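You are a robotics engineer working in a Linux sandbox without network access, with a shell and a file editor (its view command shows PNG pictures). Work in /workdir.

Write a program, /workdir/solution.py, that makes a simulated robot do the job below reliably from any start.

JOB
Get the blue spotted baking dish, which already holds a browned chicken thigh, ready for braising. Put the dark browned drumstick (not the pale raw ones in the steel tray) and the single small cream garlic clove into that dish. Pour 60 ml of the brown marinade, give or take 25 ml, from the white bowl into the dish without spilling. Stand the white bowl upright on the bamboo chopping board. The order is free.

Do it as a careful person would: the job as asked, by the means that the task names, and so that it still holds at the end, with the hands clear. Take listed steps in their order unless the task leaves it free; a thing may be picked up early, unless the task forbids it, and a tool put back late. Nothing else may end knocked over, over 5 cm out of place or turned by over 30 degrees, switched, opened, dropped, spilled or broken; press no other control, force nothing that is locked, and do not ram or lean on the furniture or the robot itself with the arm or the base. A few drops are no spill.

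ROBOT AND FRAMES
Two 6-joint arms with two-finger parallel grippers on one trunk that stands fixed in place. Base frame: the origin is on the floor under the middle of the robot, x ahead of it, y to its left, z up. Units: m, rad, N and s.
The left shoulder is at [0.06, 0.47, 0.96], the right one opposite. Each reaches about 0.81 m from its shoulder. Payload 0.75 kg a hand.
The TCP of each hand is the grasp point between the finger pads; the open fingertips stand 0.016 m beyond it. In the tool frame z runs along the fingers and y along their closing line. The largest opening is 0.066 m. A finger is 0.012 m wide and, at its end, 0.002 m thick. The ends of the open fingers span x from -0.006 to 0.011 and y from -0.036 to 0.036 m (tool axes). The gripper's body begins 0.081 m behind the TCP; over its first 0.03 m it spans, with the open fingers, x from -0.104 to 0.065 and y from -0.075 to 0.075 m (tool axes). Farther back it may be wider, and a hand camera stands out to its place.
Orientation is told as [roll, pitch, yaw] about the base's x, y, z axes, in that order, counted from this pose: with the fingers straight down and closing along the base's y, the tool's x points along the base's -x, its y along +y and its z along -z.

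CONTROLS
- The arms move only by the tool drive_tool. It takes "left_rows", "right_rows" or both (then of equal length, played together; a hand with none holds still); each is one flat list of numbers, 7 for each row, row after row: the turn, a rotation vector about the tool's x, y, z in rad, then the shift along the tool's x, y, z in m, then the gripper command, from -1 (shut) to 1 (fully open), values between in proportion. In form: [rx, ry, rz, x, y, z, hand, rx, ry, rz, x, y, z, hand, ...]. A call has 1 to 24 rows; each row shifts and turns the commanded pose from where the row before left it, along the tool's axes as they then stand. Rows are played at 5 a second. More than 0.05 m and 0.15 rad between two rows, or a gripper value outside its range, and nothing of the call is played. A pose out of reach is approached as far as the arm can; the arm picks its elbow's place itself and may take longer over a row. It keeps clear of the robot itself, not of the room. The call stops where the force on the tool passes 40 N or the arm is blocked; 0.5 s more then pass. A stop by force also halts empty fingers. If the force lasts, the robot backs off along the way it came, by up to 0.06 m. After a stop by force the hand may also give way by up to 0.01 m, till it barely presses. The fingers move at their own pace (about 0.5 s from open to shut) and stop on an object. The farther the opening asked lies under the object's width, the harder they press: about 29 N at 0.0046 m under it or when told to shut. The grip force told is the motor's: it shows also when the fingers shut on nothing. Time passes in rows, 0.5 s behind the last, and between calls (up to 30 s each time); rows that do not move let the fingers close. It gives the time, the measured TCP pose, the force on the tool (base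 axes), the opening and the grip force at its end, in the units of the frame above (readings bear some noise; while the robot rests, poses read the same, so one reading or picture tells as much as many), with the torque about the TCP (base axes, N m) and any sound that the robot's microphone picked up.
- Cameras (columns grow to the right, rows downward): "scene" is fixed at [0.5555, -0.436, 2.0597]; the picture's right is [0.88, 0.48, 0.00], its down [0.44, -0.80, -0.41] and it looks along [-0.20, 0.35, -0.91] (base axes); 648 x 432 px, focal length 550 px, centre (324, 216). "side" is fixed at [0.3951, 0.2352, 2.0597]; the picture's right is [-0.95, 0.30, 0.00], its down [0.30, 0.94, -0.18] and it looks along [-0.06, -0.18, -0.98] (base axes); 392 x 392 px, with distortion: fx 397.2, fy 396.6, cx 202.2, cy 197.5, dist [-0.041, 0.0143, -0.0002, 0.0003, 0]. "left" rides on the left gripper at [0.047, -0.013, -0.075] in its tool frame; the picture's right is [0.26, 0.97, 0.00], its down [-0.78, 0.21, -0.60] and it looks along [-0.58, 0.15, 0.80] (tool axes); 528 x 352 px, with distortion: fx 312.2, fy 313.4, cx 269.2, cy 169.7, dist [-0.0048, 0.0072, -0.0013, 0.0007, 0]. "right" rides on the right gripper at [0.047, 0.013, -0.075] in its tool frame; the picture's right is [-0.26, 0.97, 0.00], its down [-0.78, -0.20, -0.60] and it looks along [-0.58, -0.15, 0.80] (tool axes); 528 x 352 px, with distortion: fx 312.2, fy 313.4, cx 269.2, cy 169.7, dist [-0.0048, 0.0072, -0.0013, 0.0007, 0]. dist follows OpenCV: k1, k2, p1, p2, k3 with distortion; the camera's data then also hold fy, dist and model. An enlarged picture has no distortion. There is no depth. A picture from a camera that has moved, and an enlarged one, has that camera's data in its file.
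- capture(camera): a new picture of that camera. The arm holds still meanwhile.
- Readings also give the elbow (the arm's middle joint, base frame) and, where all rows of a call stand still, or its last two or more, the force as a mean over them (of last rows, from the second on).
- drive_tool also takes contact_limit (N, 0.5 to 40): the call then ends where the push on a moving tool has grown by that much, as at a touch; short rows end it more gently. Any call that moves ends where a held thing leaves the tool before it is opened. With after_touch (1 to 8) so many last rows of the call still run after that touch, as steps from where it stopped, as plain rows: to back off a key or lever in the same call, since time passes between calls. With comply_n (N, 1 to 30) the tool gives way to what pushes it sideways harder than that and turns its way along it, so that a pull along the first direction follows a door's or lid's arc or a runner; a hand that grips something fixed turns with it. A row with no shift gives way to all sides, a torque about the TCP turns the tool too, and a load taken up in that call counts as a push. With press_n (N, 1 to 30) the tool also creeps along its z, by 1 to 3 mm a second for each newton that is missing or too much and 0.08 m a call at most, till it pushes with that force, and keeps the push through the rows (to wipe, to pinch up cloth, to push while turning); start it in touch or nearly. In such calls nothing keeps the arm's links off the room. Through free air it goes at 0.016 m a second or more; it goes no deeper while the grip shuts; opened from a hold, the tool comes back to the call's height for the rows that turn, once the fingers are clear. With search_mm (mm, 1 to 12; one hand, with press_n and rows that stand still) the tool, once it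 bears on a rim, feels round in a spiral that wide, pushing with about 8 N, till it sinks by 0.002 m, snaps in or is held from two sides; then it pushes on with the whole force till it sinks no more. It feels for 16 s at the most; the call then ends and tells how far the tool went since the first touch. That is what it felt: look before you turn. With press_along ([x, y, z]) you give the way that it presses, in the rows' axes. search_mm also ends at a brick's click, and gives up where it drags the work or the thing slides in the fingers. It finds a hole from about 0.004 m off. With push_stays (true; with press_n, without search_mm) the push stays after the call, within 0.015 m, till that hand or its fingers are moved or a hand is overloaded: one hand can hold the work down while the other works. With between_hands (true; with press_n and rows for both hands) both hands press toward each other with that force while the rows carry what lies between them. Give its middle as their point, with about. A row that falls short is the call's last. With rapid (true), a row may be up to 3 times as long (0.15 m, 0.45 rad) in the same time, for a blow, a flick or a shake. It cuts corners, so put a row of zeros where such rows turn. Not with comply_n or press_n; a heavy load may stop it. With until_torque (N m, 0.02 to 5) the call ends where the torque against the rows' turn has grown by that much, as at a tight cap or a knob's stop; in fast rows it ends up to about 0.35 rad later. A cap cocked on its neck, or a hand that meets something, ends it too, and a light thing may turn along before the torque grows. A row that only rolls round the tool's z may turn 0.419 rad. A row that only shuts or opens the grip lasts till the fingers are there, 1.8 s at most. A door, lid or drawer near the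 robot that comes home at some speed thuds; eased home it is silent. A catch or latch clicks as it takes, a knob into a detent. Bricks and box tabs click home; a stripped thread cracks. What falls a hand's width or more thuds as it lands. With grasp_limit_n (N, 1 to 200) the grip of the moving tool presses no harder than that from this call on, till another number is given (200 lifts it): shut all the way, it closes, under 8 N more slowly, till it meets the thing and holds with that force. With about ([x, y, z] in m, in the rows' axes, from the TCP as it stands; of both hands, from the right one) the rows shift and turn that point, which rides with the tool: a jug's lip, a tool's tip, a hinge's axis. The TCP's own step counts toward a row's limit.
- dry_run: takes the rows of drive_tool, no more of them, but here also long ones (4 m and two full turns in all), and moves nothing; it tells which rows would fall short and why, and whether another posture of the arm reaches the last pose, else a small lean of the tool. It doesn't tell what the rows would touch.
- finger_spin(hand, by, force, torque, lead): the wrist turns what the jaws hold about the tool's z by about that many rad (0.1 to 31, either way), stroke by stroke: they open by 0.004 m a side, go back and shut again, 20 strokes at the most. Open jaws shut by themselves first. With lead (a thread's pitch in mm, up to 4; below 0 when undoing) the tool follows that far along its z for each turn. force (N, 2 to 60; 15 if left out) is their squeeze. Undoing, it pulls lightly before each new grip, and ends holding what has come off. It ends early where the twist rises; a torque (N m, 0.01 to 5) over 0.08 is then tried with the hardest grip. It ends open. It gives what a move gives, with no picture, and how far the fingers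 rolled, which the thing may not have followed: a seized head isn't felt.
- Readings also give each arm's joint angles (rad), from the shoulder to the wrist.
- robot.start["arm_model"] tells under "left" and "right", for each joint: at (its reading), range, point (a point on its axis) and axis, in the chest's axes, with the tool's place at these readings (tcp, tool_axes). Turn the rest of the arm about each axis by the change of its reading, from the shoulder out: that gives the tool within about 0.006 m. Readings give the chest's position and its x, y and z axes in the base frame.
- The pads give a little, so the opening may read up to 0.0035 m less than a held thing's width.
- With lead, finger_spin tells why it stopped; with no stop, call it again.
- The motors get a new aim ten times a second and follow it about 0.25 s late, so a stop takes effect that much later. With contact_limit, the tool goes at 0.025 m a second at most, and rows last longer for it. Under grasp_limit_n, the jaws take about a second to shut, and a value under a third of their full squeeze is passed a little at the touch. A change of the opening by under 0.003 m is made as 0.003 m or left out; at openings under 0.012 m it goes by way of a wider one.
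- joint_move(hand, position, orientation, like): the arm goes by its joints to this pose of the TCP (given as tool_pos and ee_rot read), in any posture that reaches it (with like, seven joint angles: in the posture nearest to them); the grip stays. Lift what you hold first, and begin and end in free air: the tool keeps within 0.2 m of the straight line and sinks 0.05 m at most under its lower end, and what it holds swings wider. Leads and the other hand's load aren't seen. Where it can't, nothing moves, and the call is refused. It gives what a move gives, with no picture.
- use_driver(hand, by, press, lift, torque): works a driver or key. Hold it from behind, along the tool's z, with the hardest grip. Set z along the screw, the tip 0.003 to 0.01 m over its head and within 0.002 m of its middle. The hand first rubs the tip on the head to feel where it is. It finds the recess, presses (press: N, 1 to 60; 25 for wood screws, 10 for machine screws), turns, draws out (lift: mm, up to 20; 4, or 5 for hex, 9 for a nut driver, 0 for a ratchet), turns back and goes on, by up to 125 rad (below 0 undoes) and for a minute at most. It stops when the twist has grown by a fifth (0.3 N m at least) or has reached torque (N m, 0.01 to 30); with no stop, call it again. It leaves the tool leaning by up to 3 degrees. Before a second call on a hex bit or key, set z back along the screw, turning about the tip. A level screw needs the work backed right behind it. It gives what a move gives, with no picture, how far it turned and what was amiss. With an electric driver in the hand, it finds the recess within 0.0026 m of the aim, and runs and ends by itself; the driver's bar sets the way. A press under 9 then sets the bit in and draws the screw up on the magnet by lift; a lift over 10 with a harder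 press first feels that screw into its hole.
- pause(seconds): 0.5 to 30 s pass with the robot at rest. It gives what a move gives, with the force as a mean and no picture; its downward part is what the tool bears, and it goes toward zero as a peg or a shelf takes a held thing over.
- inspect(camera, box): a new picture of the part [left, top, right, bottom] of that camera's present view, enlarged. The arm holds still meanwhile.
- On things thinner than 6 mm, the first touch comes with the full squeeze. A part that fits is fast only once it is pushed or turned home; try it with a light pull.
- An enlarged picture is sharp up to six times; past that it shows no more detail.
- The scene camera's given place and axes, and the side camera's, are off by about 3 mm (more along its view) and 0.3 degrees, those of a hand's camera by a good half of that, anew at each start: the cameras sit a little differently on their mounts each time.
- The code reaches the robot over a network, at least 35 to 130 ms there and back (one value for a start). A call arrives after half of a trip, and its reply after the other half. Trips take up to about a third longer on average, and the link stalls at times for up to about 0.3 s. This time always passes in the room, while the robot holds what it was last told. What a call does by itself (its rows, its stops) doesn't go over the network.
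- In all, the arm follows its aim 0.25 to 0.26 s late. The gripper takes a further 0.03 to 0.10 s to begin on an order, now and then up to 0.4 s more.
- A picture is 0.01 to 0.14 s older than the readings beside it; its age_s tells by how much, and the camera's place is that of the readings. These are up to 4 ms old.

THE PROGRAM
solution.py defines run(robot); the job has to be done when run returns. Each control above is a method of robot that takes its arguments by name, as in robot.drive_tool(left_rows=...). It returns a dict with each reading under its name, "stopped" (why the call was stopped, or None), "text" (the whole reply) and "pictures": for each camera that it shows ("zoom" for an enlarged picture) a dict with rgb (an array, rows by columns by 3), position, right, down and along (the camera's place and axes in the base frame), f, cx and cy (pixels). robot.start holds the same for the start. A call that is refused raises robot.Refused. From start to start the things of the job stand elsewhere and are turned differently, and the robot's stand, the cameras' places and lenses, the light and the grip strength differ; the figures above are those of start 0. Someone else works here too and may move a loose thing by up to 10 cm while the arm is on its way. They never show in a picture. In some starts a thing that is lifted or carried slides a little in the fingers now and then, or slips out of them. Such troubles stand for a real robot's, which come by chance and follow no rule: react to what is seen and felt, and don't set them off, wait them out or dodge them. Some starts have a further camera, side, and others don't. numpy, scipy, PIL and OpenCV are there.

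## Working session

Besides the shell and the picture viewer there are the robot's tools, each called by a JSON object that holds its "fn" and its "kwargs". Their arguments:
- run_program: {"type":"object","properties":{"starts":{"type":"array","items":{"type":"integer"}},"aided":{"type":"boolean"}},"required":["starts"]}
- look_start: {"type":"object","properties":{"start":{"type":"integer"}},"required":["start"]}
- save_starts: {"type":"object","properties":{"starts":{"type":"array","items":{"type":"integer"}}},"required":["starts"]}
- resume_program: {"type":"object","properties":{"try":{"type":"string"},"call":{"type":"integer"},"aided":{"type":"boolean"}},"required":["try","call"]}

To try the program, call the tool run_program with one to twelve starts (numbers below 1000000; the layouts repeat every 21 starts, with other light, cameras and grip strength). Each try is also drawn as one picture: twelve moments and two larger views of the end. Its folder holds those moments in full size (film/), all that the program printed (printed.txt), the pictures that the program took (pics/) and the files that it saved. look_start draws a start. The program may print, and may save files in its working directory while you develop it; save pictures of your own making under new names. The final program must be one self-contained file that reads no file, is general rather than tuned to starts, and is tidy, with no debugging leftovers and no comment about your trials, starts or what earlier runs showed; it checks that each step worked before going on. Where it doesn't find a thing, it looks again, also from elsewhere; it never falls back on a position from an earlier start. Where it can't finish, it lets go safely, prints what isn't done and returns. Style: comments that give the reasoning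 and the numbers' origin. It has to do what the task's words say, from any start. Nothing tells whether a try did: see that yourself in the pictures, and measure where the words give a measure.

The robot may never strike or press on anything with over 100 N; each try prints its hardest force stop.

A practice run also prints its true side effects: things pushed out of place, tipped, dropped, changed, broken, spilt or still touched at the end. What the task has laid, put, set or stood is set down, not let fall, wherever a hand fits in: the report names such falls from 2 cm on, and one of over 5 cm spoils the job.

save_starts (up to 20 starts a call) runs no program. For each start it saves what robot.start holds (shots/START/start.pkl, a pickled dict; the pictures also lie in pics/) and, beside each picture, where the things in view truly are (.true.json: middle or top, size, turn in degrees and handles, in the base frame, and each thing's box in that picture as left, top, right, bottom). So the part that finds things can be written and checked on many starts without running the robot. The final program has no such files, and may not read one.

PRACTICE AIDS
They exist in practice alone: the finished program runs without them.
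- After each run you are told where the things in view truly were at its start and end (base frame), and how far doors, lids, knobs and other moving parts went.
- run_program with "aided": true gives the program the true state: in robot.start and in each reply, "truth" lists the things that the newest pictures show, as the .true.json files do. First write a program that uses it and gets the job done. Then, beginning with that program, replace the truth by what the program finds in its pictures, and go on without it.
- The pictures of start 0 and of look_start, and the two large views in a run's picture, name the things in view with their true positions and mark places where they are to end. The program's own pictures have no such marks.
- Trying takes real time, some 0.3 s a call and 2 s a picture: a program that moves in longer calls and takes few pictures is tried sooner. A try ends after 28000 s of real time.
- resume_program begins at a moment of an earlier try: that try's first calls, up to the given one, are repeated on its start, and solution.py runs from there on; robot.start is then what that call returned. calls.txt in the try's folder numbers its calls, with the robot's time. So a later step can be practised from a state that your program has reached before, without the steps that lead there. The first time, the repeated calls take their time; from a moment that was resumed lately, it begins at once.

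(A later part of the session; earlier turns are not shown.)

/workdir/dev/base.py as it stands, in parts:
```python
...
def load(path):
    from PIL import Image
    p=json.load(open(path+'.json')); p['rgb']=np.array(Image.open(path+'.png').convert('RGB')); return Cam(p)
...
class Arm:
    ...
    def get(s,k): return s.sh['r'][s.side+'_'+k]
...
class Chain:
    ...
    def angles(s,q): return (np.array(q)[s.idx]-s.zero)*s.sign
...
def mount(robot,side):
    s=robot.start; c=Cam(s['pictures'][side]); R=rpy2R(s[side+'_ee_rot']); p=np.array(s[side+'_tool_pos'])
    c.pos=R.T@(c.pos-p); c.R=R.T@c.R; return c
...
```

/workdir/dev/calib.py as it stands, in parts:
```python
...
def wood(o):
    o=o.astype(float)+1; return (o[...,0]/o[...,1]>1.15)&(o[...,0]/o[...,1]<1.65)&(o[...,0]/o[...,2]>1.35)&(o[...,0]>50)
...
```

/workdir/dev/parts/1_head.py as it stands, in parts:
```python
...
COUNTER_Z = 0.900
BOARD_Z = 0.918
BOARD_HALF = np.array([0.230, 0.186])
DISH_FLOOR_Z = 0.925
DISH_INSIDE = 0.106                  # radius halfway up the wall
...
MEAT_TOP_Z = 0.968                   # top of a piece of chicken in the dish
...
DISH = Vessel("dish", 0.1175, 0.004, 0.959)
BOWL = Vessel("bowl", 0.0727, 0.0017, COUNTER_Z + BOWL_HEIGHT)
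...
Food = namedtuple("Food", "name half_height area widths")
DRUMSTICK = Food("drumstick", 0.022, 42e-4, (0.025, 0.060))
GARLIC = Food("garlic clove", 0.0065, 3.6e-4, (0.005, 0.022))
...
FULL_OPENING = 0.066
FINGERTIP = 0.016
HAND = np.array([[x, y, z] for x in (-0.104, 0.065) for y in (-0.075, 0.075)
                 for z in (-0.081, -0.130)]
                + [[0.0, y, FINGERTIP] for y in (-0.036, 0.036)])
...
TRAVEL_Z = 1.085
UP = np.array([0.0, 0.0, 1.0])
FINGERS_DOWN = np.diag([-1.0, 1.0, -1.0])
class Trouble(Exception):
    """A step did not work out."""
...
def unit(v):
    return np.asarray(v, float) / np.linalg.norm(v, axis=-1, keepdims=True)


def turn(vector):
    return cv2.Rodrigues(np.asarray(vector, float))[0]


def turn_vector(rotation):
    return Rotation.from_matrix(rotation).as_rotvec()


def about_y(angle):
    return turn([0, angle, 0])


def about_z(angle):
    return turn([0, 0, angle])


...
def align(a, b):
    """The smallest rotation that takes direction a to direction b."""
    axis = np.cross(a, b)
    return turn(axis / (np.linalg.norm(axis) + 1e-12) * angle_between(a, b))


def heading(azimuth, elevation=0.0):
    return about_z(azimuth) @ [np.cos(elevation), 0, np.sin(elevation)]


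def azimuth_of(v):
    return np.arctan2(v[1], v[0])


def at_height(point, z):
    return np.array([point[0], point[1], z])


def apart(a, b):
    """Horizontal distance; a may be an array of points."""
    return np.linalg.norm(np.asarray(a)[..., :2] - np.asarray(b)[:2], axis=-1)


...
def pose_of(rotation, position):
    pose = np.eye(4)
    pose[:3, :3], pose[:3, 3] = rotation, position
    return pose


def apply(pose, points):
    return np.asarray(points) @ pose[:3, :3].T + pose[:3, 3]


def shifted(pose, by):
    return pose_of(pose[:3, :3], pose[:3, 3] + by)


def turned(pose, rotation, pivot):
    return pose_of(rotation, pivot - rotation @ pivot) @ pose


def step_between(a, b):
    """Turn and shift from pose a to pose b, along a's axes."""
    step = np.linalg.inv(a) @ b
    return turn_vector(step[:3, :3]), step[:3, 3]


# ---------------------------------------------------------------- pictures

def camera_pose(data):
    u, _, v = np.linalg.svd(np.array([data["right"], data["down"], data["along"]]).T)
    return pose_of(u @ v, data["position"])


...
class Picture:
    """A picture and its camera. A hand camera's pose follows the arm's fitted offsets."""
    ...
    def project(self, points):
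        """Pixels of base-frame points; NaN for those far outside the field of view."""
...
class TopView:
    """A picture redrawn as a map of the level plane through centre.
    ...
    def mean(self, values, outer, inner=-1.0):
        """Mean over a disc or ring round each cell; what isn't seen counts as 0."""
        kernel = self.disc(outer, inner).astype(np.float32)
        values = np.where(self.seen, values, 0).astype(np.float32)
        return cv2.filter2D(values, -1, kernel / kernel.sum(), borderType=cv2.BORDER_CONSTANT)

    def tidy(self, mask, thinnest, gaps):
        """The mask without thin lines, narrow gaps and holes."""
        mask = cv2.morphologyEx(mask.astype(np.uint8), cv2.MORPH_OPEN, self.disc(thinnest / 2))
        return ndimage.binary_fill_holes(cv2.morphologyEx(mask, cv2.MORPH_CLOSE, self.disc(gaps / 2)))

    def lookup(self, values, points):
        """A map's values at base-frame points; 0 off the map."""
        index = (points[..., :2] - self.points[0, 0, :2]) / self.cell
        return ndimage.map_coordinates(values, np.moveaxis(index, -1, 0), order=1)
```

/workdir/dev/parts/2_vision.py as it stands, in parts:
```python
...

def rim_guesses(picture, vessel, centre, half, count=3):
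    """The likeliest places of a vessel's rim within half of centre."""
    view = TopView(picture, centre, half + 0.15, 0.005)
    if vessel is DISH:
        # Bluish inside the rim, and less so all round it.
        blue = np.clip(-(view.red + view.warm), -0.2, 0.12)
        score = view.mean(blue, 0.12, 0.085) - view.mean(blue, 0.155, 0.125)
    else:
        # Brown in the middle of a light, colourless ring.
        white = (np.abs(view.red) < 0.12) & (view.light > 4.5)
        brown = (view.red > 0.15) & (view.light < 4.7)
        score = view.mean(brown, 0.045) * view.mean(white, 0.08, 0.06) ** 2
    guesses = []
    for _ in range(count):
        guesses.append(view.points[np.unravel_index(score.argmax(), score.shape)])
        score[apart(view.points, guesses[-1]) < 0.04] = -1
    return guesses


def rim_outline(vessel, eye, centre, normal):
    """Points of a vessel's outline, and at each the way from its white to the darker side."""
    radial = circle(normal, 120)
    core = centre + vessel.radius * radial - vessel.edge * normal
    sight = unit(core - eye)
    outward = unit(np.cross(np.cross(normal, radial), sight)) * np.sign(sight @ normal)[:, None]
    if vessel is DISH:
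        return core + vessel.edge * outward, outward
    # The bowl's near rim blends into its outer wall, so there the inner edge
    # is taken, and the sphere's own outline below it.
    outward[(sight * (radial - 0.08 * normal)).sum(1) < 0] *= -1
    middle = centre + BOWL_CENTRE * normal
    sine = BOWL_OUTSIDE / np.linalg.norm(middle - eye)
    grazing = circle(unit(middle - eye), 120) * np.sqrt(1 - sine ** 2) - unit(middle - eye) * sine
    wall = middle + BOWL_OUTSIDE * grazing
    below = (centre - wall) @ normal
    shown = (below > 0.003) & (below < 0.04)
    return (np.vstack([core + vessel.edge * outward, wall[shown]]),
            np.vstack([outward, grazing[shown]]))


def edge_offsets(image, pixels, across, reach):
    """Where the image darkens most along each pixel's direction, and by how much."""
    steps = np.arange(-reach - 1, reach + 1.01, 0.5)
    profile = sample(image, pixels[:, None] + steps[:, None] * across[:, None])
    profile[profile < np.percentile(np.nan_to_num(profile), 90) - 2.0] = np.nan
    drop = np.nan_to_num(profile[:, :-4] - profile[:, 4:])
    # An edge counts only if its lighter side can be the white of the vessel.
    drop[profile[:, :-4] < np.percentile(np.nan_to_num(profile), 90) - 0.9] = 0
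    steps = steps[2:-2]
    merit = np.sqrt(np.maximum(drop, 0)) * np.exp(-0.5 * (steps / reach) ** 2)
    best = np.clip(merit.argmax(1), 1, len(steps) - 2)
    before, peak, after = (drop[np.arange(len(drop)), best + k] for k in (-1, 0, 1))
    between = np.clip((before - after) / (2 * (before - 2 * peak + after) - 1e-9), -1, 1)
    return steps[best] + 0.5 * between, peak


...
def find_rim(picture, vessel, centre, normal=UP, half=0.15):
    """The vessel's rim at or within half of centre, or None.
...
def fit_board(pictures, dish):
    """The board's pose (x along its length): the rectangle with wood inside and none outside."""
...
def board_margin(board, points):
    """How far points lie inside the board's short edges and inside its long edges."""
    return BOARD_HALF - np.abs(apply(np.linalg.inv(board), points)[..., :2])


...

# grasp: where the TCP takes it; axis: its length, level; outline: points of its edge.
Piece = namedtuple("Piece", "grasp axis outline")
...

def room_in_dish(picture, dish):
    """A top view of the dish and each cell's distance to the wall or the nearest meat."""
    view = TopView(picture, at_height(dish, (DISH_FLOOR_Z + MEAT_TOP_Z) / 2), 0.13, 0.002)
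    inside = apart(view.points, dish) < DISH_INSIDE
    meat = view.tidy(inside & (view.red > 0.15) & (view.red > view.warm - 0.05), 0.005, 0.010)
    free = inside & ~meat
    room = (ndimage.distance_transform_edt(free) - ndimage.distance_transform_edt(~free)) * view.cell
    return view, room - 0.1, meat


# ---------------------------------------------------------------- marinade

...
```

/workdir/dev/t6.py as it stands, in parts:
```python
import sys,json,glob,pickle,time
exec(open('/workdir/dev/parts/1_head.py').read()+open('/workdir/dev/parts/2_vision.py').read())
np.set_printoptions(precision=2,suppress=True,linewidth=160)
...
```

```bash
cd /workdir/dev/parts
python3 - <<'E'
s=open('2_vision.py').read()
a=s.index('def rim_guesses'); b=s.index('def rim_outline')
s=s[:a]+'''def rim_guesses(picture, vessel, centre, half, count=3):
    """The likeliest places of a vessel's rim within half of centre."""
    view = TopView(picture, centre, half + 0.1, 0.005)
    if vessel is DISH:
        # Bluish inside the rim, and less so all round it.
        blue = np.clip(-(view.red + view.warm), -0.2, 0.12)
        inside = view.mean(blue, 0.12, 0.085)
        score = np.minimum(inside - view.mean(blue, 0.155, 0.125), 3 * inside + 0.05)
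    else:
        # A light, colourless ring, with brown some 0.04 m further down.
        lower = TopView(picture, centre - 0.04 * UP, half + 0.1, 0.005)
        white = (np.abs(view.red) < 0.12) & (view.light > 4.3)
        brown = (lower.red > 0.1) & (lower.light < 4.7)
        score = lower.mean(brown, 0.055) * view.mean(white, 0.085, 0.065) ** 3
    guesses = []
    for _ in range(count):
        guesses.append(view.points[np.unravel_index(score.argmax(), score.shape)])
        score[apart(view.points, guesses[-1]) < 0.04] = -1
    return guesses


'''+s[b:]
a=s.index('# grasp: where the TCP'); b=s.index('def room_in_dish')
s=s[:a]+'''# grasp: where the TCP takes it; axis: its length, level; outline: points of its edge;
# vivid: its colour alone tells it from the other things in the kitchen.
Piece = namedtuple("Piece", "grasp axis outline vivid")


def food_colour(view, food):
    """How much a top view has of the food's colour, and the least that counts.

    Browned meat is redder than the board by 0.22 on the whole (raw meat by 0.16).
    Garlic is yellower by 0.2 than the board, the counter and the dish alike.
    """
    if food is DRUMSTICK:
        return view.red - (np.median(view.red[view.wood]) if view.wood.sum() > 200 else 0.21), 0.1
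    yellow = view.warm - view.red
    usual = np.median(yellow[view.seen]) if view.seen.any() else 0.0
    return np.where((view.warm > 0.08) & (view.light > 4.2), yellow - usual, 0), 0.085


def find_pieces(picture, food, centre, half):
    """All blobs of a food's colour and size round centre, at centre's height."""
    view = TopView(picture, centre, half, 0.001 if half < 0.2 else 0.0015)
    colour, least = food_colour(view, food)
    labels, count = ndimage.label(view.tidy(colour > least, 0.006, 1.5 * food.half_height / 3))
    areas = np.bincount(labels.ravel()) * view.cell ** 2
    # A slanted look smears a lump out over the plane.
    smear = 1 / max(0.4, unit(picture.eye - centre)[2])
    pieces = []
    for label in range(1, count + 1):
        if not 0.45 * food.area < areas[label] < 1.7 * food.area * smear:
            continue
        blob = labels == label
        points = view.points[blob]
        middle = points.mean(0)
        axis = np.r_[np.linalg.eigh(np.cov(points[:, :2].T))[1][:, 1], 0]
        if food is DRUMSTICK:
            # Between the thickest place and the centroid the sides run parallel.
            thickness = ndimage.distance_transform_edt(blob)
            thickest = view.points[thickness > 0.85 * thickness.max()].mean(0)
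            middle = thickest + axis * (axis @ (middle - thickest)) / 2
        edge = view.points[blob & ~ndimage.binary_erosion(blob)]
        vivid = np.nanmedian(colour[blob]) > 1.85 * least and np.nanmedian(view.warm[blob]) > 0.17
        pieces.append(Piece(middle, axis, edge[::max(1, len(edge) // 60)], vivid))
    return pieces


'''+s[b:]
s=s.replace("1.5 * food.half_height / 3","food.half_height / 2")
s=s.replace("    profile[profile < np.percentile(np.nan_to_num(profile), 90) - 2.0] = np.nan\n","")
a=s.index('def room_in_dish'); b=s.index('# ---------------------------------------------------------------- marinade')
s=s[:a]+'''def room_in_dish(picture, dish):
    """A top view of the dish, and each cell's distance to the wall or the nearest meat."""
    view = TopView(picture, at_height(dish, (DISH_FLOOR_Z + MEAT_TOP_Z) / 2), 0.2, 0.002)
    inside = apart(view.points, dish) < DISH_INSIDE
    free = inside & ~view.tidy(inside & (view.red > 0.15), 0.005, 0.010)
    return view, (ndimage.distance_transform_edt(free) - ndimage.distance_transform_edt(~free)) * view.cell


'''+s[b:]
open('2_vision.py','w').write(s)
s=open('1_head.py').read()
s=s.replace('''        """A map's values at base-frame points; 0 off the map."""
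        index = (points[..., :2] - self.points[0, 0, :2]) / self.cell
        return ndimage.map_coordinates(values, np.moveaxis(index, -1, 0), order=1)''','''        """A map's values at base-frame points."""
        index = (points[..., :2] - self.points[0, 0, :2]) / self.cell
        return ndimage.map_coordinates(values, np.moveaxis(index, -1, 0), order=1, mode="nearest")''')
s=s.replace("0.022, 42e-4","0.022, 48e-4")
open('1_head.py','w').write(s)
E
cat > 3_arm.py <<'E'


# ---------------------------------------------------------------- arms

class Arm:
    """One arm. Poses are true ones; the offsets turn them into what the motors read.

    A posture holds six angles: waist, tilt of the upper arm, bend of the elbow,
    roll of the forearm, pitch of the wrist and spin of the hand.
    """

    JOINTS = [0, 1, 3, 4, 5, 6]          # the third reading belongs to no joint

    def __init__(self, robot, side):
        self.robot, self.side = robot, side
        model = robot.start["arm_model"][side]
        chest = np.array(robot.start["chest position"])
        self.shoulder, elbow, wrist = np.array(model["point"])[[1, 3, 5]] + chest
        tool = pose_of(np.array(model["tool_axes"]).T, np.array(model["tcp"]) + chest)
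        self.lengths = np.linalg.norm(np.diff([self.shoulder, elbow, wrist, tool[:3, 3]], axis=0), axis=1)
        # Match the model's readings to the posture's angles, in sign and in zero.
        posture = self.posture_for(tool)
        waist = about_z(posture[0])
        forearm = waist @ about_y(posture[1] + posture[2])
        axes = [UP, waist[:, 1], waist[:, 1], forearm[:, 2], (forearm @ about_z(posture[3]))[:, 1], tool[:3, 2]]
        self.signs = np.sign((np.array(model["axis"])[self.JOINTS] * axes).sum(1))
        self.zeros = np.array(model["at"])[self.JOINTS] - self.signs * posture
        ranges = np.array(model["range"])[self.JOINTS]
        self.limits = np.sort((ranges - self.zeros[:, None]) * self.signs[:, None], 1)

        self.offsets = np.zeros(6)
        # Reading minus command after a joint has moved up, and down: friction and sag.
        self.lags = np.array([[-0.003, 0.005, -0.004, -0.005, -0.005, -0.005],
                              [0.003, 0.035, 0.015, 0.005, 0.005, 0.005]])
        self.command = 1.0
        self.take(robot.start)
        self.aim = self.angles
        self.camera = robot.start["pictures"][side]
        self.mount = np.linalg.inv(self.pose) @ camera_pose(self.camera)
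        self.home = self.pose

    # -- kinematics

    def joints_at(self, posture):
        """Elbow, wrist and the tool's pose."""
        upper = about_z(posture[0]) @ about_y(posture[1])
        fore = upper @ about_y(posture[2])
        hand = fore @ about_z(posture[3]) @ about_y(posture[4]) @ about_z(posture[5])
        elbow, wrist, tcp = self.shoulder + np.cumsum(
            [axes[:, 2] * length for axes, length in zip((upper, fore, hand), self.lengths)], 0)
        return elbow, wrist, pose_of(hand, tcp)

    def pose_at(self, posture):
        return self.joints_at(posture)[2]

    def posture_for(self, pose):
        """The elbow-up posture for a pose; out of reach, the elbow comes out straight."""
        upper, fore, hand = self.lengths
        wrist = pose[:3, 3] - pose[:3, 2] * hand - self.shoulder
        bend = np.arccos(np.clip((wrist @ wrist - upper ** 2 - fore ** 2) / (2 * upper * fore), -1, 1))
        waist = azimuth_of(wrist)
        tilt = (np.arctan2(np.hypot(*wrist[:2]), wrist[2])
                - np.arctan2(fore * np.sin(bend), upper + fore * np.cos(bend)))
        rest = (about_z(waist) @ about_y(tilt + bend)).T @ pose[:3, :3]
        return np.array([waist, tilt, bend, azimuth_of(rest[:, 2]),
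                         np.arccos(np.clip(rest[2, 2], -1, 1)), np.arctan2(rest[2, 1], -rest[2, 0])])

    def ease(self, pose):
        """By how many rad a pose is within what the arm does well; below 0 it isn't.

        With a nearly straight elbow the reckoned force runs up to the stop, and with
        a nearly straight wrist the forearm whirls round.
        """
        posture = self.posture_for(pose)
        to_limits = np.minimum(posture - self.limits[:, 0], self.limits[:, 1] - posture).min()
        return min(to_limits - 0.12, posture[2] - 0.92, posture[4] - 0.35, 2.3 - abs(posture[3]))

    def body(self, pose):
        """Points on the forearm and the hand."""
        elbow, wrist, _ = self.joints_at(self.posture_for(pose))
        return np.vstack([np.linspace(elbow, wrist, 5), np.linspace(wrist, pose[:3, 3], 4), apply(pose, HAND)])

    # -- readings

    def take(self, reply):
        told = Rotation.from_euler("xyz", reply[self.side + "_ee_rot"]).as_matrix() @ FINGERS_DOWN
        self.angles = self.posture_for(pose_of(told, reply[self.side + "_tool_pos"]))
        self.width = reply[self.side + "_width"]

    @property
    def pose(self):
        return self.pose_at(self.angles + self.offsets)

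    def learn_lags(self, ways):
        for lags, moved in zip(self.lags, (ways > 0, ways < 0)):
            lags[moved] = (self.angles - self.aim)[moved]

    # -- motion

    def swing(self, pose):
        """A joint move through free air, after rising clear of everything."""
        self.rise()
        start, aim = self.angles, self.posture_for(pose) - self.offsets
        ways = np.sign(aim - start) * (np.abs(aim - start) > 0.1)
        aim -= np.choose((ways < 0) * 1, self.lags)
        told = self.pose_at(aim)
        reply = self.robot.joint_move(
            hand=self.side, position=told[:3, 3].tolist(),
            orientation=Rotation.from_matrix(told[:3, :3] @ FINGERS_DOWN).as_euler("xyz").tolist(),
            like=np.insert(self.signs * aim + self.zeros, 2, 0).tolist())
        self.take(reply)
        self.aim = aim
        self.check(reply)
        self.learn_lags(ways)

    def rise(self):
        """Straight up to travelling height, drawing in if the reach calls for it."""
        short = TRAVEL_Z - apply(self.pose, HAND)[:, 2].min()
        if short > 0.015:
            inward = -heading(self.angles[0])
            options = [shifted(self.pose, short * UP + back * inward) for back in np.arange(0, 0.11, 0.02)]
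            self.glide(next((pose for pose in options if self.ease(pose) > -0.1), options[0]))

    def check(self, reply):
        if reply["stopped"]:
            # After a stop the robot commands the pose that it measures.
            self.aim = self.angles
            raise Trouble(f"the {self.side} arm was stopped: {reply['stopped']}")

    def play(self, aims):
        """Drives through commanded postures, one row each, or more where a row would be too long."""
        rows, last = [], self.pose_at(self.aim)
        for aim in aims:
            rotation, shift = step_between(last, self.pose_at(aim))
            parts = int(max(np.linalg.norm(shift) / 0.045, np.linalg.norm(rotation) / 0.14)) + 1
            for between in np.linspace(self.aim, aim, parts + 1)[1:]:
                pose = self.pose_at(between)
                rows.append(np.r_[np.concatenate(step_between(last, pose)), self.command])
                last = pose
            self.aim = aim
        for first in range(0, len(rows), 24):
            reply = self.robot.drive_tool(**{self.side + "_rows": np.ravel(rows[first:first + 24]).tolist()})
            self.take(reply)
            self.check(reply)

    def follow(self, poses, free=True):
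        """Moves through poses, leading each joint by the lag that it has in that direction.

        The lags are learnt anew from each move in free air.
        """
        wanted = [self.posture_for(pose) - self.offsets for pose in poses]
        if np.abs(np.diff([self.angles] + wanted, axis=0)).max() > 0.6 or min(w[2] for w in wanted) < 0.55:
            raise Trouble(f"the {self.side} arm can't follow that way")
        lag, farthest, ways, aims = self.angles - self.aim, self.angles, np.zeros(6), []
        for row, posture in enumerate(wanted):
            ahead = wanted[min(row + 2, len(wanted) - 1)]
            moves = np.abs(ahead - farthest) > 0.002
            ways = np.where(moves, np.sign(ahead - farthest), ways)
            farthest = np.where(moves, ahead, farthest)
            lag = np.where(ways == 0, lag, np.choose((ways < 0) * 1, self.lags))
            aims.append(posture - lag)
        self.play(aims)
        if free:
            self.learn_lags(ways)

    def glide(self, pose, speed=0.1, rate=0.4, pivot=np.zeros(3), free=True):
        """Takes the tool point pivot along a straight line, with a soft start and end."""
        start = self.pose
        rotation = turn_vector(pose[:3, :3] @ start[:3, :3].T)
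        first, last = apply(start, pivot), apply(pose, pivot)
        seconds = max(np.linalg.norm(last - first) / speed, np.linalg.norm(rotation) / rate)
        # Five rows a second; 22 leave room for split rows in a single call.
        t = np.linspace(0, 1, int(np.clip(5 * seconds + 1, 2, 22)) + 1)[1:]
        self.follow([shifted(turned(start, turn(rotation * s), first), (last - first) * s)
                     for s in t * t * (3 - 2 * t)], free)

    def reach(self, pose, within=0.0015, **pace):
        """Glides to a pose in free air, and corrects what friction has left."""
        for _ in range(4):
            self.glide(pose, **pace)
            rotation, shift = step_between(self.pose, pose)
            if np.linalg.norm(shift) < within and np.linalg.norm(rotation) < 8 * within:
                return

    def grip(self, opening):
        """Opens or shuts the fingers; three rows cover their delay and their travel."""
        self.command = float(np.clip(2 * opening / FULL_OPENING - 1, -1, 1))
        self.play([self.aim] * 3)

    def wait(self, seconds):
        self.take(self.robot.pause(seconds=seconds))

    # -- the hand camera

    def view_pose(self, target, eye, roll):
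        """The pose that shows target from eye in the gap between the open fingers."""
        gap = unit([-0.077 if self.side == "left" else 0.077, 0.12, 1])
        sight = unit(target - eye)
        rotation = turn(sight * roll) @ align(FINGERS_DOWN @ self.mount[:3, :3] @ gap, sight) @ FINGERS_DOWN
        return pose_of(rotation, eye - rotation @ self.mount[:3, 3])

    def picture(self, target=None, half=None):
        """A new picture; enlarged to half m round target, if that is given and in view."""
        if target is not None:
            camera = Picture(self.camera, self)
            camera.angles = self.angles
            middle = camera.project(target)
            radius = half * camera.focal[0] / np.linalg.norm(target - camera.eye)
            size = camera.rgb.shape[1::-1]
            if np.all((middle > 20) & (middle < np.array(size) - 20)):
                box = np.r_[np.maximum(middle - radius, 0), np.minimum(middle + radius, size)]
                reply = self.robot.inspect(camera=self.side, box=box.astype(int).tolist())
                return Picture(reply["pictures"]["zoom"], self)
        return Picture(self.robot.capture(camera=self.side)["pictures"][self.side], self)
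E
cat > 4_job.py <<'E'


# ---------------------------------------------------------------- knowing where things are

class Kitchen:
    """The two arms, and what their cameras have found out."""

    def __init__(self, robot):
        self.robot = robot
        self.left, self.right = Arm(robot, "left"), Arm(robot, "right")
        self.fixed_cameras = [name for name in ("side", "scene") if name in robot.start["pictures"]]
        self.sightings = []
        self.board = None

    def other(self, arm):
        return self.right if arm is self.left else self.left

    # -- places to look from

    def go_to_view(self, arm, target, distance, elevation, sideways=0.0, azimuth=None, avoid=()):
        """Brings a hand camera to look at target, as nearly as asked as the arm can.

        The azimuth, from target to camera, counts from the arm's own shoulder unless
        it is given. The hand keeps clear of the other one, also at the poses in avoid.
        """
        if azimuth is None:
            azimuth = azimuth_of(arm.shoulder - target)
        other = self.other(arm)
        taken = np.vstack([other.body(pose) for pose in [other.pose, *avoid]])
        options = sorted((lower + 0.6 * abs(aside) + 3 * farther, lower, aside, farther)
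                         for lower in np.arange(0, elevation - 0.6, 0.1)
                         for aside in (0, -0.3, 0.3, -0.6, 0.6, -1.0, 1.0) for farther in (0, 0.05, 0.12))
        for _, lower, aside, farther in options:
            eye = target + (distance + farther) * heading(azimuth + sideways + aside, elevation - lower)
            if np.linalg.norm(eye - arm.shoulder) > 0.7 or eye[2] < TRAVEL_Z + 0.03:
                continue
            poses = [arm.view_pose(target, eye, roll) for roll in np.arange(0, 2 * np.pi, 0.3)]
            poses = [pose for pose in poses if arm.ease(pose) > 0 and apply(pose, HAND)[:, 2].min() > TRAVEL_Z
                     and np.linalg.norm(arm.body(pose)[:, None] - taken, axis=-1).min() > 0.11]
            if poses:
                # A straight forearm and an unspun hand leave the most room for what follows.
                try:
                    arm.swing(min(poses, key=lambda pose: np.abs(arm.posture_for(pose)[[3, 5]]).sum()))
                    return True
                except self.robot.Refused:
                    continue
        return False

    def park(self, arm):
        """Hand open and drawn back in front of its own shoulder."""
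        arm.swing(pose_of(FINGERS_DOWN, arm.shoulder + [0.24, 0, 0.2]))
        if arm.command < 1:
            arm.grip(FULL_OPENING)

    # -- dish and bowl

    def place(self, vessel):
        """The centre of a vessel's rim where it was last seen standing."""
        picture, _, centre, _ = next(s for s in reversed(self.sightings) if s[1] is vessel)
        return apply(picture.pose, centre)

    def look_at_rim(self, arm, vessel, centre, normal=UP):
        """Finds a rim at or near centre: in an enlarged picture, else in the whole view."""
        for target, half in ((centre, 0.06), (None, 0.25)):
            picture = arm.picture(target, vessel.radius + 0.045)
            rim = find_rim(picture, vessel, centre, normal, half)
            if rim:
                return picture, rim
        return picture, None

    def note(self, picture, vessel, rim):
        """Keeps the sight of a standing vessel, in the camera's frame, and refits the offsets."""
        local = np.linalg.inv(picture.pose)
        self.sightings.append((picture, vessel, apply(local, rim.centre), local[:3, :3] @ rim.normal))
        self.calibrate()

    def sight(self, arm, vessel, guess=None):
        """Looks at a standing vessel from where the arm is; the picture if it was there."""
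        guess = self.place(vessel) if guess is None else guess
        picture, rim = self.look_at_rim(arm, vessel, at_height(guess, vessel.rim_z))
        if rim:
            self.note(picture, vessel, rim)
            return picture
        return None

    def calibrate(self):
        """Fits the joint offsets so that all rims come out level, at their height and in one place.

        The arm's joints are off by about 0.8 degrees and the wrist's by 3; a sight is good
        to 3 mm and 0.7 degrees. The robust loss lets a vessel be moved between two sights.
        """
        usual = np.radians([0.8, 0.8, 0.8, 3, 3, 3] * 2)

        def misfits(x):
            self.left.offsets, self.right.offsets = (x * usual).reshape(2, 6)
            parts, before = [x], {}
            for picture, vessel, centre, normal in self.sightings:
                pose = picture.pose
                centre = apply(pose, centre)
                parts += [[(centre[2] - vessel.rim_z) / 0.003], pose[:2, :3] @ normal / 0.012,
                          (centre - before.get(vessel, centre))[:2] / 0.003]
                before[vessel] = centre
            return np.concatenate(parts)

        start = np.r_[self.left.offsets, self.right.offsets] / usual
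        start = least_squares(misfits, start, loss="soft_l1", f_scale=1.5, ftol=1e-3).x
        misfits(least_squares(misfits, start, loss="cauchy", f_scale=2.0, ftol=1e-3).x)

    def hints(self, arm, vessel):
        """Places worth a look: the last sight, what the fixed cameras show, then all along the counter."""
        if any(sighting[1] is vessel for sighting in self.sightings):
            yield self.place(vessel)
        ahead = np.array([0.45, 0.0, vessel.rim_z])
        for name in self.fixed_cameras:
            picture = Picture(self.robot.capture(camera=name)["pictures"][name])
            rim = find_rim(picture, vessel, ahead, half=0.6)
            if rim:
                yield rim.centre
        for inward in (0.2, 0.45, -0.05, 0.7):
            yield at_height(ahead, vessel.rim_z) + [0, arm.shoulder[1] * (1 - inward / 0.47), 0]

    def find(self, arm, vessel, distance=0.32):
        """Searches for a vessel and ends looking down on it; returns that picture."""
        for hint in self.hints(arm, vessel):
            for _ in range(2):
                picture = self.go_to_view(arm, hint, distance, 1.45) and self.sight(arm, vessel, hint)
                if not picture:
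                    break
                if apart(self.place(vessel), hint) < 0.05:
                    return picture
                hint = self.place(vessel)
        raise Trouble(f"the {vessel.name} is nowhere to be seen")

    def survey(self):
        """Finds the dish and the board, and looks from enough sides to fit both arms' offsets."""
        self.park(self.left)
        self.find(self.right, DISH)
        pictures = [self.right.picture()]
        for sideways in (-0.9, 0.9):
            if self.go_to_view(self.right, self.place(DISH), 0.33, 1.0, sideways) and self.sight(self.right, DISH):
                pictures.append(self.right.picture())
        self.board = fit_board(pictures, self.place(DISH))
        if self.board is None:
            raise Trouble("the board's outline is not to be seen")

    # -- food

    def support(self, point):
        """The height of what lies under a point."""
        if apart(point, self.place(DISH)) < DISH_INSIDE:
            return DISH_FLOOR_Z
        return BOARD_Z if board_margin(self.board, point).min() > 0 else COUNTER_Z

    def loose_piece(self, picture, food, near, half):
        """The food outside the dish: on the board, or with a telling colour just beside it."""
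        pieces = find_pieces(picture, food, at_height(near, self.support(near) + food.half_height), half)
        pieces = [piece for piece in pieces if apart(piece.grasp, self.place(DISH)) > DISH.radius
                  and board_margin(self.board, piece.grasp).min() > (-0.11 if piece.vivid else 0)]
        return max(pieces, default=None, key=lambda piece: (
            min(board_margin(self.board, piece.grasp).min(), 0), -apart(piece.grasp, near)))

    def food_hints(self, food, last):
        """Places worth a look: the last one, what the fixed cameras show, then all over the board."""
        if last is not None:
            yield last
        for name in self.fixed_cameras:
            picture = Picture(self.robot.capture(camera=name)["pictures"][name])
            piece = self.loose_piece(picture, food, self.board[:3, 3], 0.33)
            if piece:
                yield piece.grasp
        spots = [apply(self.board, np.r_[BOARD_HALF * [x, y], 0]) for x in (-0.8, 0, 0.8) for y in (-0.6, 0.6)]
        yield from sorted(spots, key=lambda spot: apart(spot, self.right.shoulder))

    def find_food(self, food, last):
        """Searches for a food with the right hand's camera, and measures it from above."""
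        for hint in self.food_hints(food, last):
            for _ in range(3):
                if not self.go_to_view(self.right, hint, 0.26, 1.5):
                    break
                piece = self.loose_piece(self.right.picture(), food, hint, 0.19)
                if not piece:
                    break
                if apart(piece.grasp, hint) < 0.04 and self.support(hint) == self.support(piece.grasp):
                    return piece
                hint = piece.grasp
        return None


# ---------------------------------------------------------------- food into the dish

def best_spot(view, room, piece):
    """Where in the dish, and turned by how much, the piece and the fingers have most room.

    A finger thickens to about 0.014 m where it passes the dish's wall or the meat.
    """
    outline = piece.outline - piece.grasp
    across = np.cross(UP, piece.axis)
    half_width = np.abs(outline[np.abs(outline @ piece.axis) < 0.01] @ across).max()
    fingers = [side * across * (half_width + 0.014) + along * piece.axis
               for side in (-1, 1) for along in (-0.01, 0.01)]
    footprint = np.vstack([outline, fingers, [np.zeros(3)]])
    spots = view.points[::2, ::2][room[::2, ::2] > 0]
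    if not len(spots):
        raise Trouble("there is no room in the dish")
    options = []
    for yaw in np.arange(-1.6, 1.61, 0.1):
        clearance = view.lookup(room, spots[:, None] + footprint @ about_z(yaw).T).min(1)
        # Room beyond 0.012 m is worth little, and a turn of 1 rad costs as much as 0.004 m.
        merit = np.minimum(clearance, 0.012) + 0.1 * clearance - 0.004 * abs(yaw)
        options.append((merit.max(), yaw, spots[merit.argmax()]))
    return [option[1:] for option in sorted(options, key=lambda option: -option[0])]


def plan_transfer(arm, food, piece, support, spots):
    """The poses that take the piece and set it down: across its length, as upright as the reach allows."""
    leans = sorted(((along, aside) for along in np.arange(-0.7, 0.71, 0.07) for aside in (0, -0.12, 0.12, -0.25, 0.25)),
                   key=lambda lean: abs(lean[0]) + 3 * abs(lean[1]))
    for yaw, spot in spots:
        for along, aside in leans:
            for flip in (0, np.pi):
                rotation = (about_z(azimuth_of(piece.axis) + flip) @ about_y(-along)
                            @ turn([aside, 0, 0]) @ FINGERS_DOWN)
                # The fingertips must not go under the support by more than the soft joints give.
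                tips = (np.array([[0, y, FINGERTIP] for y in (-0.025, 0.025)]) @ rotation.T)[:, 2].min()
                height = max(food.half_height - 0.002, -tips - 0.001)
                take = pose_of(rotation, at_height(piece.grasp, support + height))
                put = pose_of(about_z(yaw) @ rotation, at_height(spot, DISH_FLOOR_Z + height + 0.002))
                if apply(put, HAND[:-2])[:, 2].min() > MEAT_TOP_Z + 0.008 and all(
                        arm.ease(shifted(pose, lift * UP)) > 0 for pose in (take, put) for lift in (0, 0.06)):
                    return take, put
    raise Trouble(f"the {food.name} is out of reach")


def take_food(kitchen, food, piece, take):
    """Checks from close by that the piece still lies there, and grips it. True if it is held."""
    arm = kitchen.right
    # Back along the camera's line of sight, the piece shows between the fingers.
    close = take @ pose_of(np.eye(3), [0.035, 0, -0.085])
    close = shifted(close, UP * max(0, MEAT_TOP_Z + 0.012 - apply(close, HAND)[:, 2].min()))
    arm.swing(shifted(close, UP * max(0, TRAVEL_Z - apply(close, HAND)[:, 2].min())))
    arm.reach(close, within=0.003)
    again = kitchen.loose_piece(arm.picture(), food, piece.grasp, 0.1)
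    print("close", again and again.grasp - piece.grasp)
    if not again or apart(again.grasp, piece.grasp) > 0.016:
        return False
    # This look is slanted along the piece, so it is trusted across it, and by half along it.
    error, across = again.grasp - piece.grasp, unit(at_height(take[:3, 1], 0))
    take = shifted(take, at_height(error + across * (error @ across), 0) / 2)
    if food is GARLIC:
        arm.grip(0.04)
    arm.reach(take @ pose_of(np.eye(3), [0, 0, -food.half_height - 0.025]), speed=0.06)
    arm.glide(take, speed=0.03, free=False)
    print("at", arm.pose[:3, 3] - take[:3, 3])
    arm.grip(0)
    print("width", arm.width)
    return holds(arm, food)


def holds(arm, food):
    return arm.command < 0 and food.widths[0] < arm.width < food.widths[1]


def release(arm):
    """Opens by 5 mm a side, which clears the thing but not its neighbours, and draws back."""
    arm.grip(arm.width + 0.012)
    arm.glide(arm.pose @ pose_of(np.eye(3), [0, 0, -0.055]), speed=0.05)


def carry_food(kitchen, food, put, dish):
    """Carries what is held just over the rim and the meat, and sets it down."""
    arm = kitchen.right
    lift = MEAT_TOP_Z + 0.01 - DISH_FLOOR_Z
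    arm.glide(pose_of(arm.pose[:3, :3], at_height(arm.pose[:3, 3], put[2, 3] + lift)), speed=0.06)
    for _ in range(3):
        if not holds(arm, food):
            return
        arm.reach(shifted(put, lift * UP), within=0.002)
        moved = at_height(kitchen.place(DISH) - dish, 0) if kitchen.sight(kitchen.left, DISH) else np.zeros(3)
        print("dish moved", moved, "width", arm.width)
        if np.linalg.norm(moved) < 0.008:
            break
        put, dish = shifted(put, moved), dish + moved
    if holds(arm, food):
        arm.glide(put, speed=0.04, free=False)
        print("put", put[:3, 3], arm.pose[:3, 3] - put[:3, 3], arm.width)
        release(arm)


def lies_in_dish(kitchen, food, picture, before):
    """Whether the dish shows the food: garlic by its colour, the drumstick by the room it takes."""
    dish = kitchen.place(DISH)
    if food is GARLIC:
        pieces = find_pieces(picture, food, at_height(dish, DISH_FLOOR_Z + food.half_height), 0.12)
        return any(apart(piece.grasp, dish) < DISH_INSIDE for piece in pieces)
    view, room = room_in_dish(picture, dish)
    return ((before > 0).sum() - (room > 0).sum()) * view.cell ** 2 > food.area / 2


def put_in_dish(kitchen, food):
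    """Moves one food into the dish; whatever goes wrong, it looks anew and tries again."""
    arm, last = kitchen.right, None
    picture = kitchen.find(arm, DISH)
    _, before = room_in_dish(picture, kitchen.place(DISH))
    kitchen.go_to_view(kitchen.left, kitchen.place(DISH), 0.42, 0.9)
    for _ in range(6):
        kitchen.sight(kitchen.left, DISH)
        dish = apply(picture.pose, next(s[2] for s in kitchen.sightings if s[0] is picture))
        piece = kitchen.find_food(food, last)
        if piece is None:
            raise Trouble(f"the {food.name} is nowhere to be seen")
        last = piece.grasp
        take, put = plan_transfer(arm, food, piece, kitchen.support(last),
                                  best_spot(*room_in_dish(picture, dish), piece))
        print(food.name, last, piece.axis, "take", arm.posture_for(take), "put", put[:3, 3] - dish, arm.posture_for(put))
        taken = False
        try:
            taken = take_food(kitchen, food, piece, take)
            if taken:
                carry_food(kitchen, food, put, dish)
        except Trouble as trouble:
            print(trouble)
        let_go_of_food(kitchen, food)
        if taken:
            picture = kitchen.find(arm, DISH)
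            if lies_in_dish(kitchen, food, picture, before):
                return
    raise Trouble(f"the {food.name} could not be brought into the dish")


def let_go_of_food(kitchen, food):
    """Sets down what the right hand may still hold, and leaves it open and high."""
    arm = kitchen.right
    if arm.command == -1 and holds(arm, food):
        tcp = arm.pose[:3, 3]
        height = kitchen.support(tcp) + max(food.half_height, FINGERTIP)
        arm.glide(shifted(arm.pose, UP * min(0, height - tcp[2])), speed=0.04, free=False)
    if arm.command == -1:
        release(arm)
    arm.rise()
    if arm.command < 1:
        arm.grip(FULL_OPENING)
E
cat > 5_bowl.py <<'E'


def run(robot):
    kitchen = Kitchen(robot)
    kitchen.survey()
    print("board", kitchen.board[:3, 3] - kitchen.place(DISH), azimuth_of(kitchen.board[:3, 0]), kitchen.place(DISH))
    put_in_dish(kitchen, DRUMSTICK)
    put_in_dish(kitchen, GARLIC)
    kitchen.park(kitchen.right)
E
cat > dev_tail.py <<'E'


# ======== development only
import sys as _sys, pickle as _pickle, time as _time, traceback as _tb
np.set_printoptions(precision=4, suppress=True, linewidth=200)
_run = run
class _Spy:
    def __init__(s, robot):
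        s._r = robot; s.start = robot.start; s.Refused = robot.Refused; s.log = []; s.t = 0
    def __getattr__(s, name):
        f = getattr(s._r, name)
        def call(**k):
            try: r = f(**k)
            except s._r.Refused as e:
                s.log.append((name, k, str(e))); print('   REFUSED', name, e); raise
            s.log.append((name, k, r)); s.t = r.get('time', s.t)
            if r.get('stopped'): print('   STOPPED', len(s.log), r['text'][:400])
            elif 'sound' in r.get('text', '') or 'heard' in r.get('text', ''): print('   SOUND', len(s.log), [l for l in r['text'].split('\n') if 'sound' in l or 'heard' in l])
            return r
        return call
_note = Kitchen.note
def _note2(self, picture, vessel, rim):
    _note(self, picture, vessel, rim); p, _, c, n = self.sightings[-1]
    print(f'   #{len(getattr(self.robot,"log",[]))} sight {picture.arm.side} {vessel.name} q{rim.quality:.2f} raw', rim.centre, np.degrees(rim.normal[:2]).round(1), 'fit', apply(p.pose, c), np.degrees(p.pose[:2, :3] @ n).round(1), 'off', np.degrees(picture.arm.offsets).round(1))
Kitchen.note = _note2
def run(robot):
    out = _sys.stdout; _sys.stdout = open('log.txt', 'w', buffering=1); spy = _Spy(robot); t0 = _time.process_time()
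    try: _run(spy)
    except BaseException: _tb.print_exc(file=_sys.stdout); print('CRASH', file=out)
    finally:
        print('calls', len(spy.log), 'time', spy.t, 'cpu', _time.process_time() - t0)
        _pickle.dump((dict(robot.start), [(n, k, r if isinstance(r, str) else dict(r)) for n, k, r in spy.log]), open('rec.pkl', 'wb')); _sys.stdout = out
E
cat > /workdir/dev/build.sh <<'E'
#!/bin/bash
cd /workdir/dev/parts
cat 1_head.py 2_vision.py 3_arm.py 4_job.py 5_bowl.py > /workdir/dev/clean.py
if [ "$1" = final ]; then cp /workdir/dev/clean.py /workdir/solution.py; else cat /workdir/dev/clean.py dev_tail.py > /workdir/solution.py; fi
python3 -m py_compile /workdir/solution.py && wc -l /workdir/dev/clean.py
E
chmod +x /workdir/dev/build.sh; /workdir/dev/build.sh
cat > /workdir/dev/t5.py <<'E'
import sys,json,glob,pickle,time
exec(open('/workdir/dev/clean.py').read())
np.set_printoptions(precision=4,suppress=True,linewidth=160)
for s in range(0,40):
    st=pickle.load(open(f'/workdir/shots/{s}/start.pkl','rb')); T={}
    for f in glob.glob(f'/workdir/shots/{s}/pics/*.true.json'):
        d=json.load(open(f)); d=d if isinstance(d,list) else d.get('things',d)
        for t in d: T[t['name']]=t
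    line=f'{s:2d}'
    for cam in('scene','side'):
        p=Picture(st['pictures'][cam])
        for v,n in((DISH,'spotted baking dish'),(BOWL,'marinade bowl')):
            t0=time.time()
            r=find_rim(p,v,np.array([.45,0,v.rim_z]),half=.6); line+=f' | {cam} {v.name} '+(f'{int(apart(r.centre,T[n]["centre"])*1e3):3d} q{r.quality:.2f}' if r else '   none  ')
    print(line,round(time.time()-t0,2))
E
cd /workdir; python3 dev/t5.py 2>&1 | cut -c1-200
```

```text
1054 /workdir/dev/clean.py
 0 | scene dish   1 q0.99 | scene bowl   7 q0.92 | side dish   1 q0.90 | side bowl   7 q0.96 0.07
 1 | scene dish   7 q0.97 | scene bowl  10 q0.52 | side dish   5 q1.00 | side bowl   4 q0.77 0.07
 2 | scene dish   3 q0.97 | scene bowl 347 q0.42 | side dish   4 q0.88 | side bowl  12 q0.61 0.07
 3 | scene dish   5 q0.93 | scene bowl    none   | side dish   4 q0.97 | side bowl    none   0.07
 4 | scene dish   7 q0.97 | scene bowl    none   | side dish   2 q1.00 | side bowl   3 q0.87 0.08
 5 | scene dish  14 q0.91 | scene bowl 327 q0.50 | side dish   3 q0.93 | side bowl  12 q0.62 0.07
 6 | scene dish  31 q0.50 | scene bowl 310 q0.44 | side dish   1 q0.92 | side bowl   3 q0.92 0.08
 7 | scene dish   6 q0.95 | scene bowl 388 q0.47 | side dish   2 q0.96 | side bowl   7 q0.69 0.07
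 8 | scene dish   8 q0.93 | scene bowl    none   | side dish   7 q0.89 | side bowl    none   0.07
 9 | scene dish  14 q0.84 | scene bowl    none   | side dish   4 q0.98 | side bowl  12 q0.53 0.07
10 | scene dish   5 q0.93 | scene bowl 234 q0.46 | side dish   5 q0.93 | side bowl    none   0.08
11 | scene dish   6 q0.96 | scene bowl 309 q0.47 | side dish   0 q0.98 | side bowl   8 q0.86 0.07
12 | scene dish  13 q0.85 | scene bowl 400 q0.49 | side dish   3 q0.97 | side bowl   7 q0.52 0.07
13 | scene dish  48 q0.52 | scene bowl 236 q0.47 | side dish   5 q0.98 | side bowl  15 q0.58 0.07
14 | scene dish   6 q0.79 | scene bowl 293 q0.60 | side dish   3 q0.98 | side bowl  10 q0.65 0.07
15 | scene dish   5 q0.86 | scene bowl 382 q0.72 | side dish   1 q0.97 | side bowl   8 q0.62 0.07
16 | scene dish   5 q0.91 | scene bowl    none   | side dish   5 q1.00 | side bowl   3 q0.96 0.07
17 | scene dish   4 q0.97 | scene bowl    none   | side dish   1 q0.98 | side bowl   7 q0.77 0.07
18 | scene dish   6 q0.91 | scene bowl    none   | side dish   5 q0.96 | side bowl    none   0.07
19 | scene dish   2 q0.97 | scene bowl 485 q0.46 | side dish   3 q0.98 | side bowl    none   0.07
20 | scene dish   4 q0.97 | scene bowl   7 q0.82 | side dish   3 q0.97 | side bowl   4 q0.62 0.07
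21 | scene dish   8 q0.91 | scene bowl 273 q0.46 | side dish   5 q0.98 | side bowl  15 q0.62 0.07
22 | scene dish  12 q0.82 | scene bowl    none   | side dish   0 q0.98 | side bowl   5 q0.43 0.07
23 | scene dish   3 q0.98 | scene bowl   3 q0.84 | side dish   2 q0.92 | side bowl   5 q0.89 0.07
24 | scene dish   3 q0.98 | scene bowl   9 q0.64 | side dish   2 q0.97 | side bowl  10 q0.67 0.07
25 | scene dish  18 q0.85 | scene bowl 318 q0.49 | side dish   4 q0.98 | side bowl    none   0.07
26 | scene dish   7 q0.92 | scene bowl   8 q0.81 | side dish   4 q0.99 | side bowl  14 q0.70 0.07
27 | scene dish   4 q0.99 | scene bowl    none   | side dish   3 q0.93 | side bowl   8 q0.68 0.07
28 | scene dish   9 q0.90 | scene bowl   1 q0.58 | side dish   2 q0.97 | side bowl 358 q0.45 0.07
29 | scene dish  12 q0.85 | scene bowl    none   | side dish   2 q0.93 | side bowl  10 q0.61 0.07
30 | scene dish   2 q0.92 | scene bowl    none   | side dish   5 q0.96 | side bowl  16 q0.61 0.07
31 | scene dish   2 q0.97 | scene bowl    none   | side dish   5 q0.73 | side bowl  13 q0.87 0.07
32 | scene dish  16 q0.93 | scene bowl   6 q0.86 | side dish   5 q0.97 | side bowl   9 q0.89 0.07
33 | scene dish   7 q0.96 | scene bowl    none   | side dish   4 q0.97 | side bowl  15 q0.70 0.07
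34 | scene dish   3 q0.98 | scene bowl    none   | side dish   1 q0.97 | side bowl   6 q0.60 0.08
35 | scene dish   4 q0.97 | scene bowl 397 q0.51 | side dish   2 q0.95 | side bowl   4 q0.65 0.07
36 | scene dish   6 q0.89 | scene bowl   2 q0.65 | side dish   4 q0.97 | side bowl  15 q0.80 0.08
37 | scene dish  17 q0.91 | scene bowl   3 q0.80 | side dish   0 q0.99 | side bowl   6 q0.79 0.07
38 | scene dish   6 q0.97 | scene bowl  16 q0.77 | side dish   4 q0.98 | side bowl   4 q0.71 0.07
39 | scene dish   4 q0.91 | scene bowl 388 q0.42 | side dish   6 q0.98 | side bowl  10 q0.55 0.07
```

```bash
cd /workdir/dev/parts
python3 - <<'E'
s=open('4_job.py').read()
s=s.replace('''            rim = find_rim(picture, vessel, ahead, half=0.6)
            if rim:
                yield rim.centre
''','''            yield from rim_guesses(picture, vessel, ahead, 0.5, count=2)
''')
open('4_job.py','w').write(s)
E
/workdir/dev/build.sh
```

```text
1052 /workdir/dev/clean.py
```

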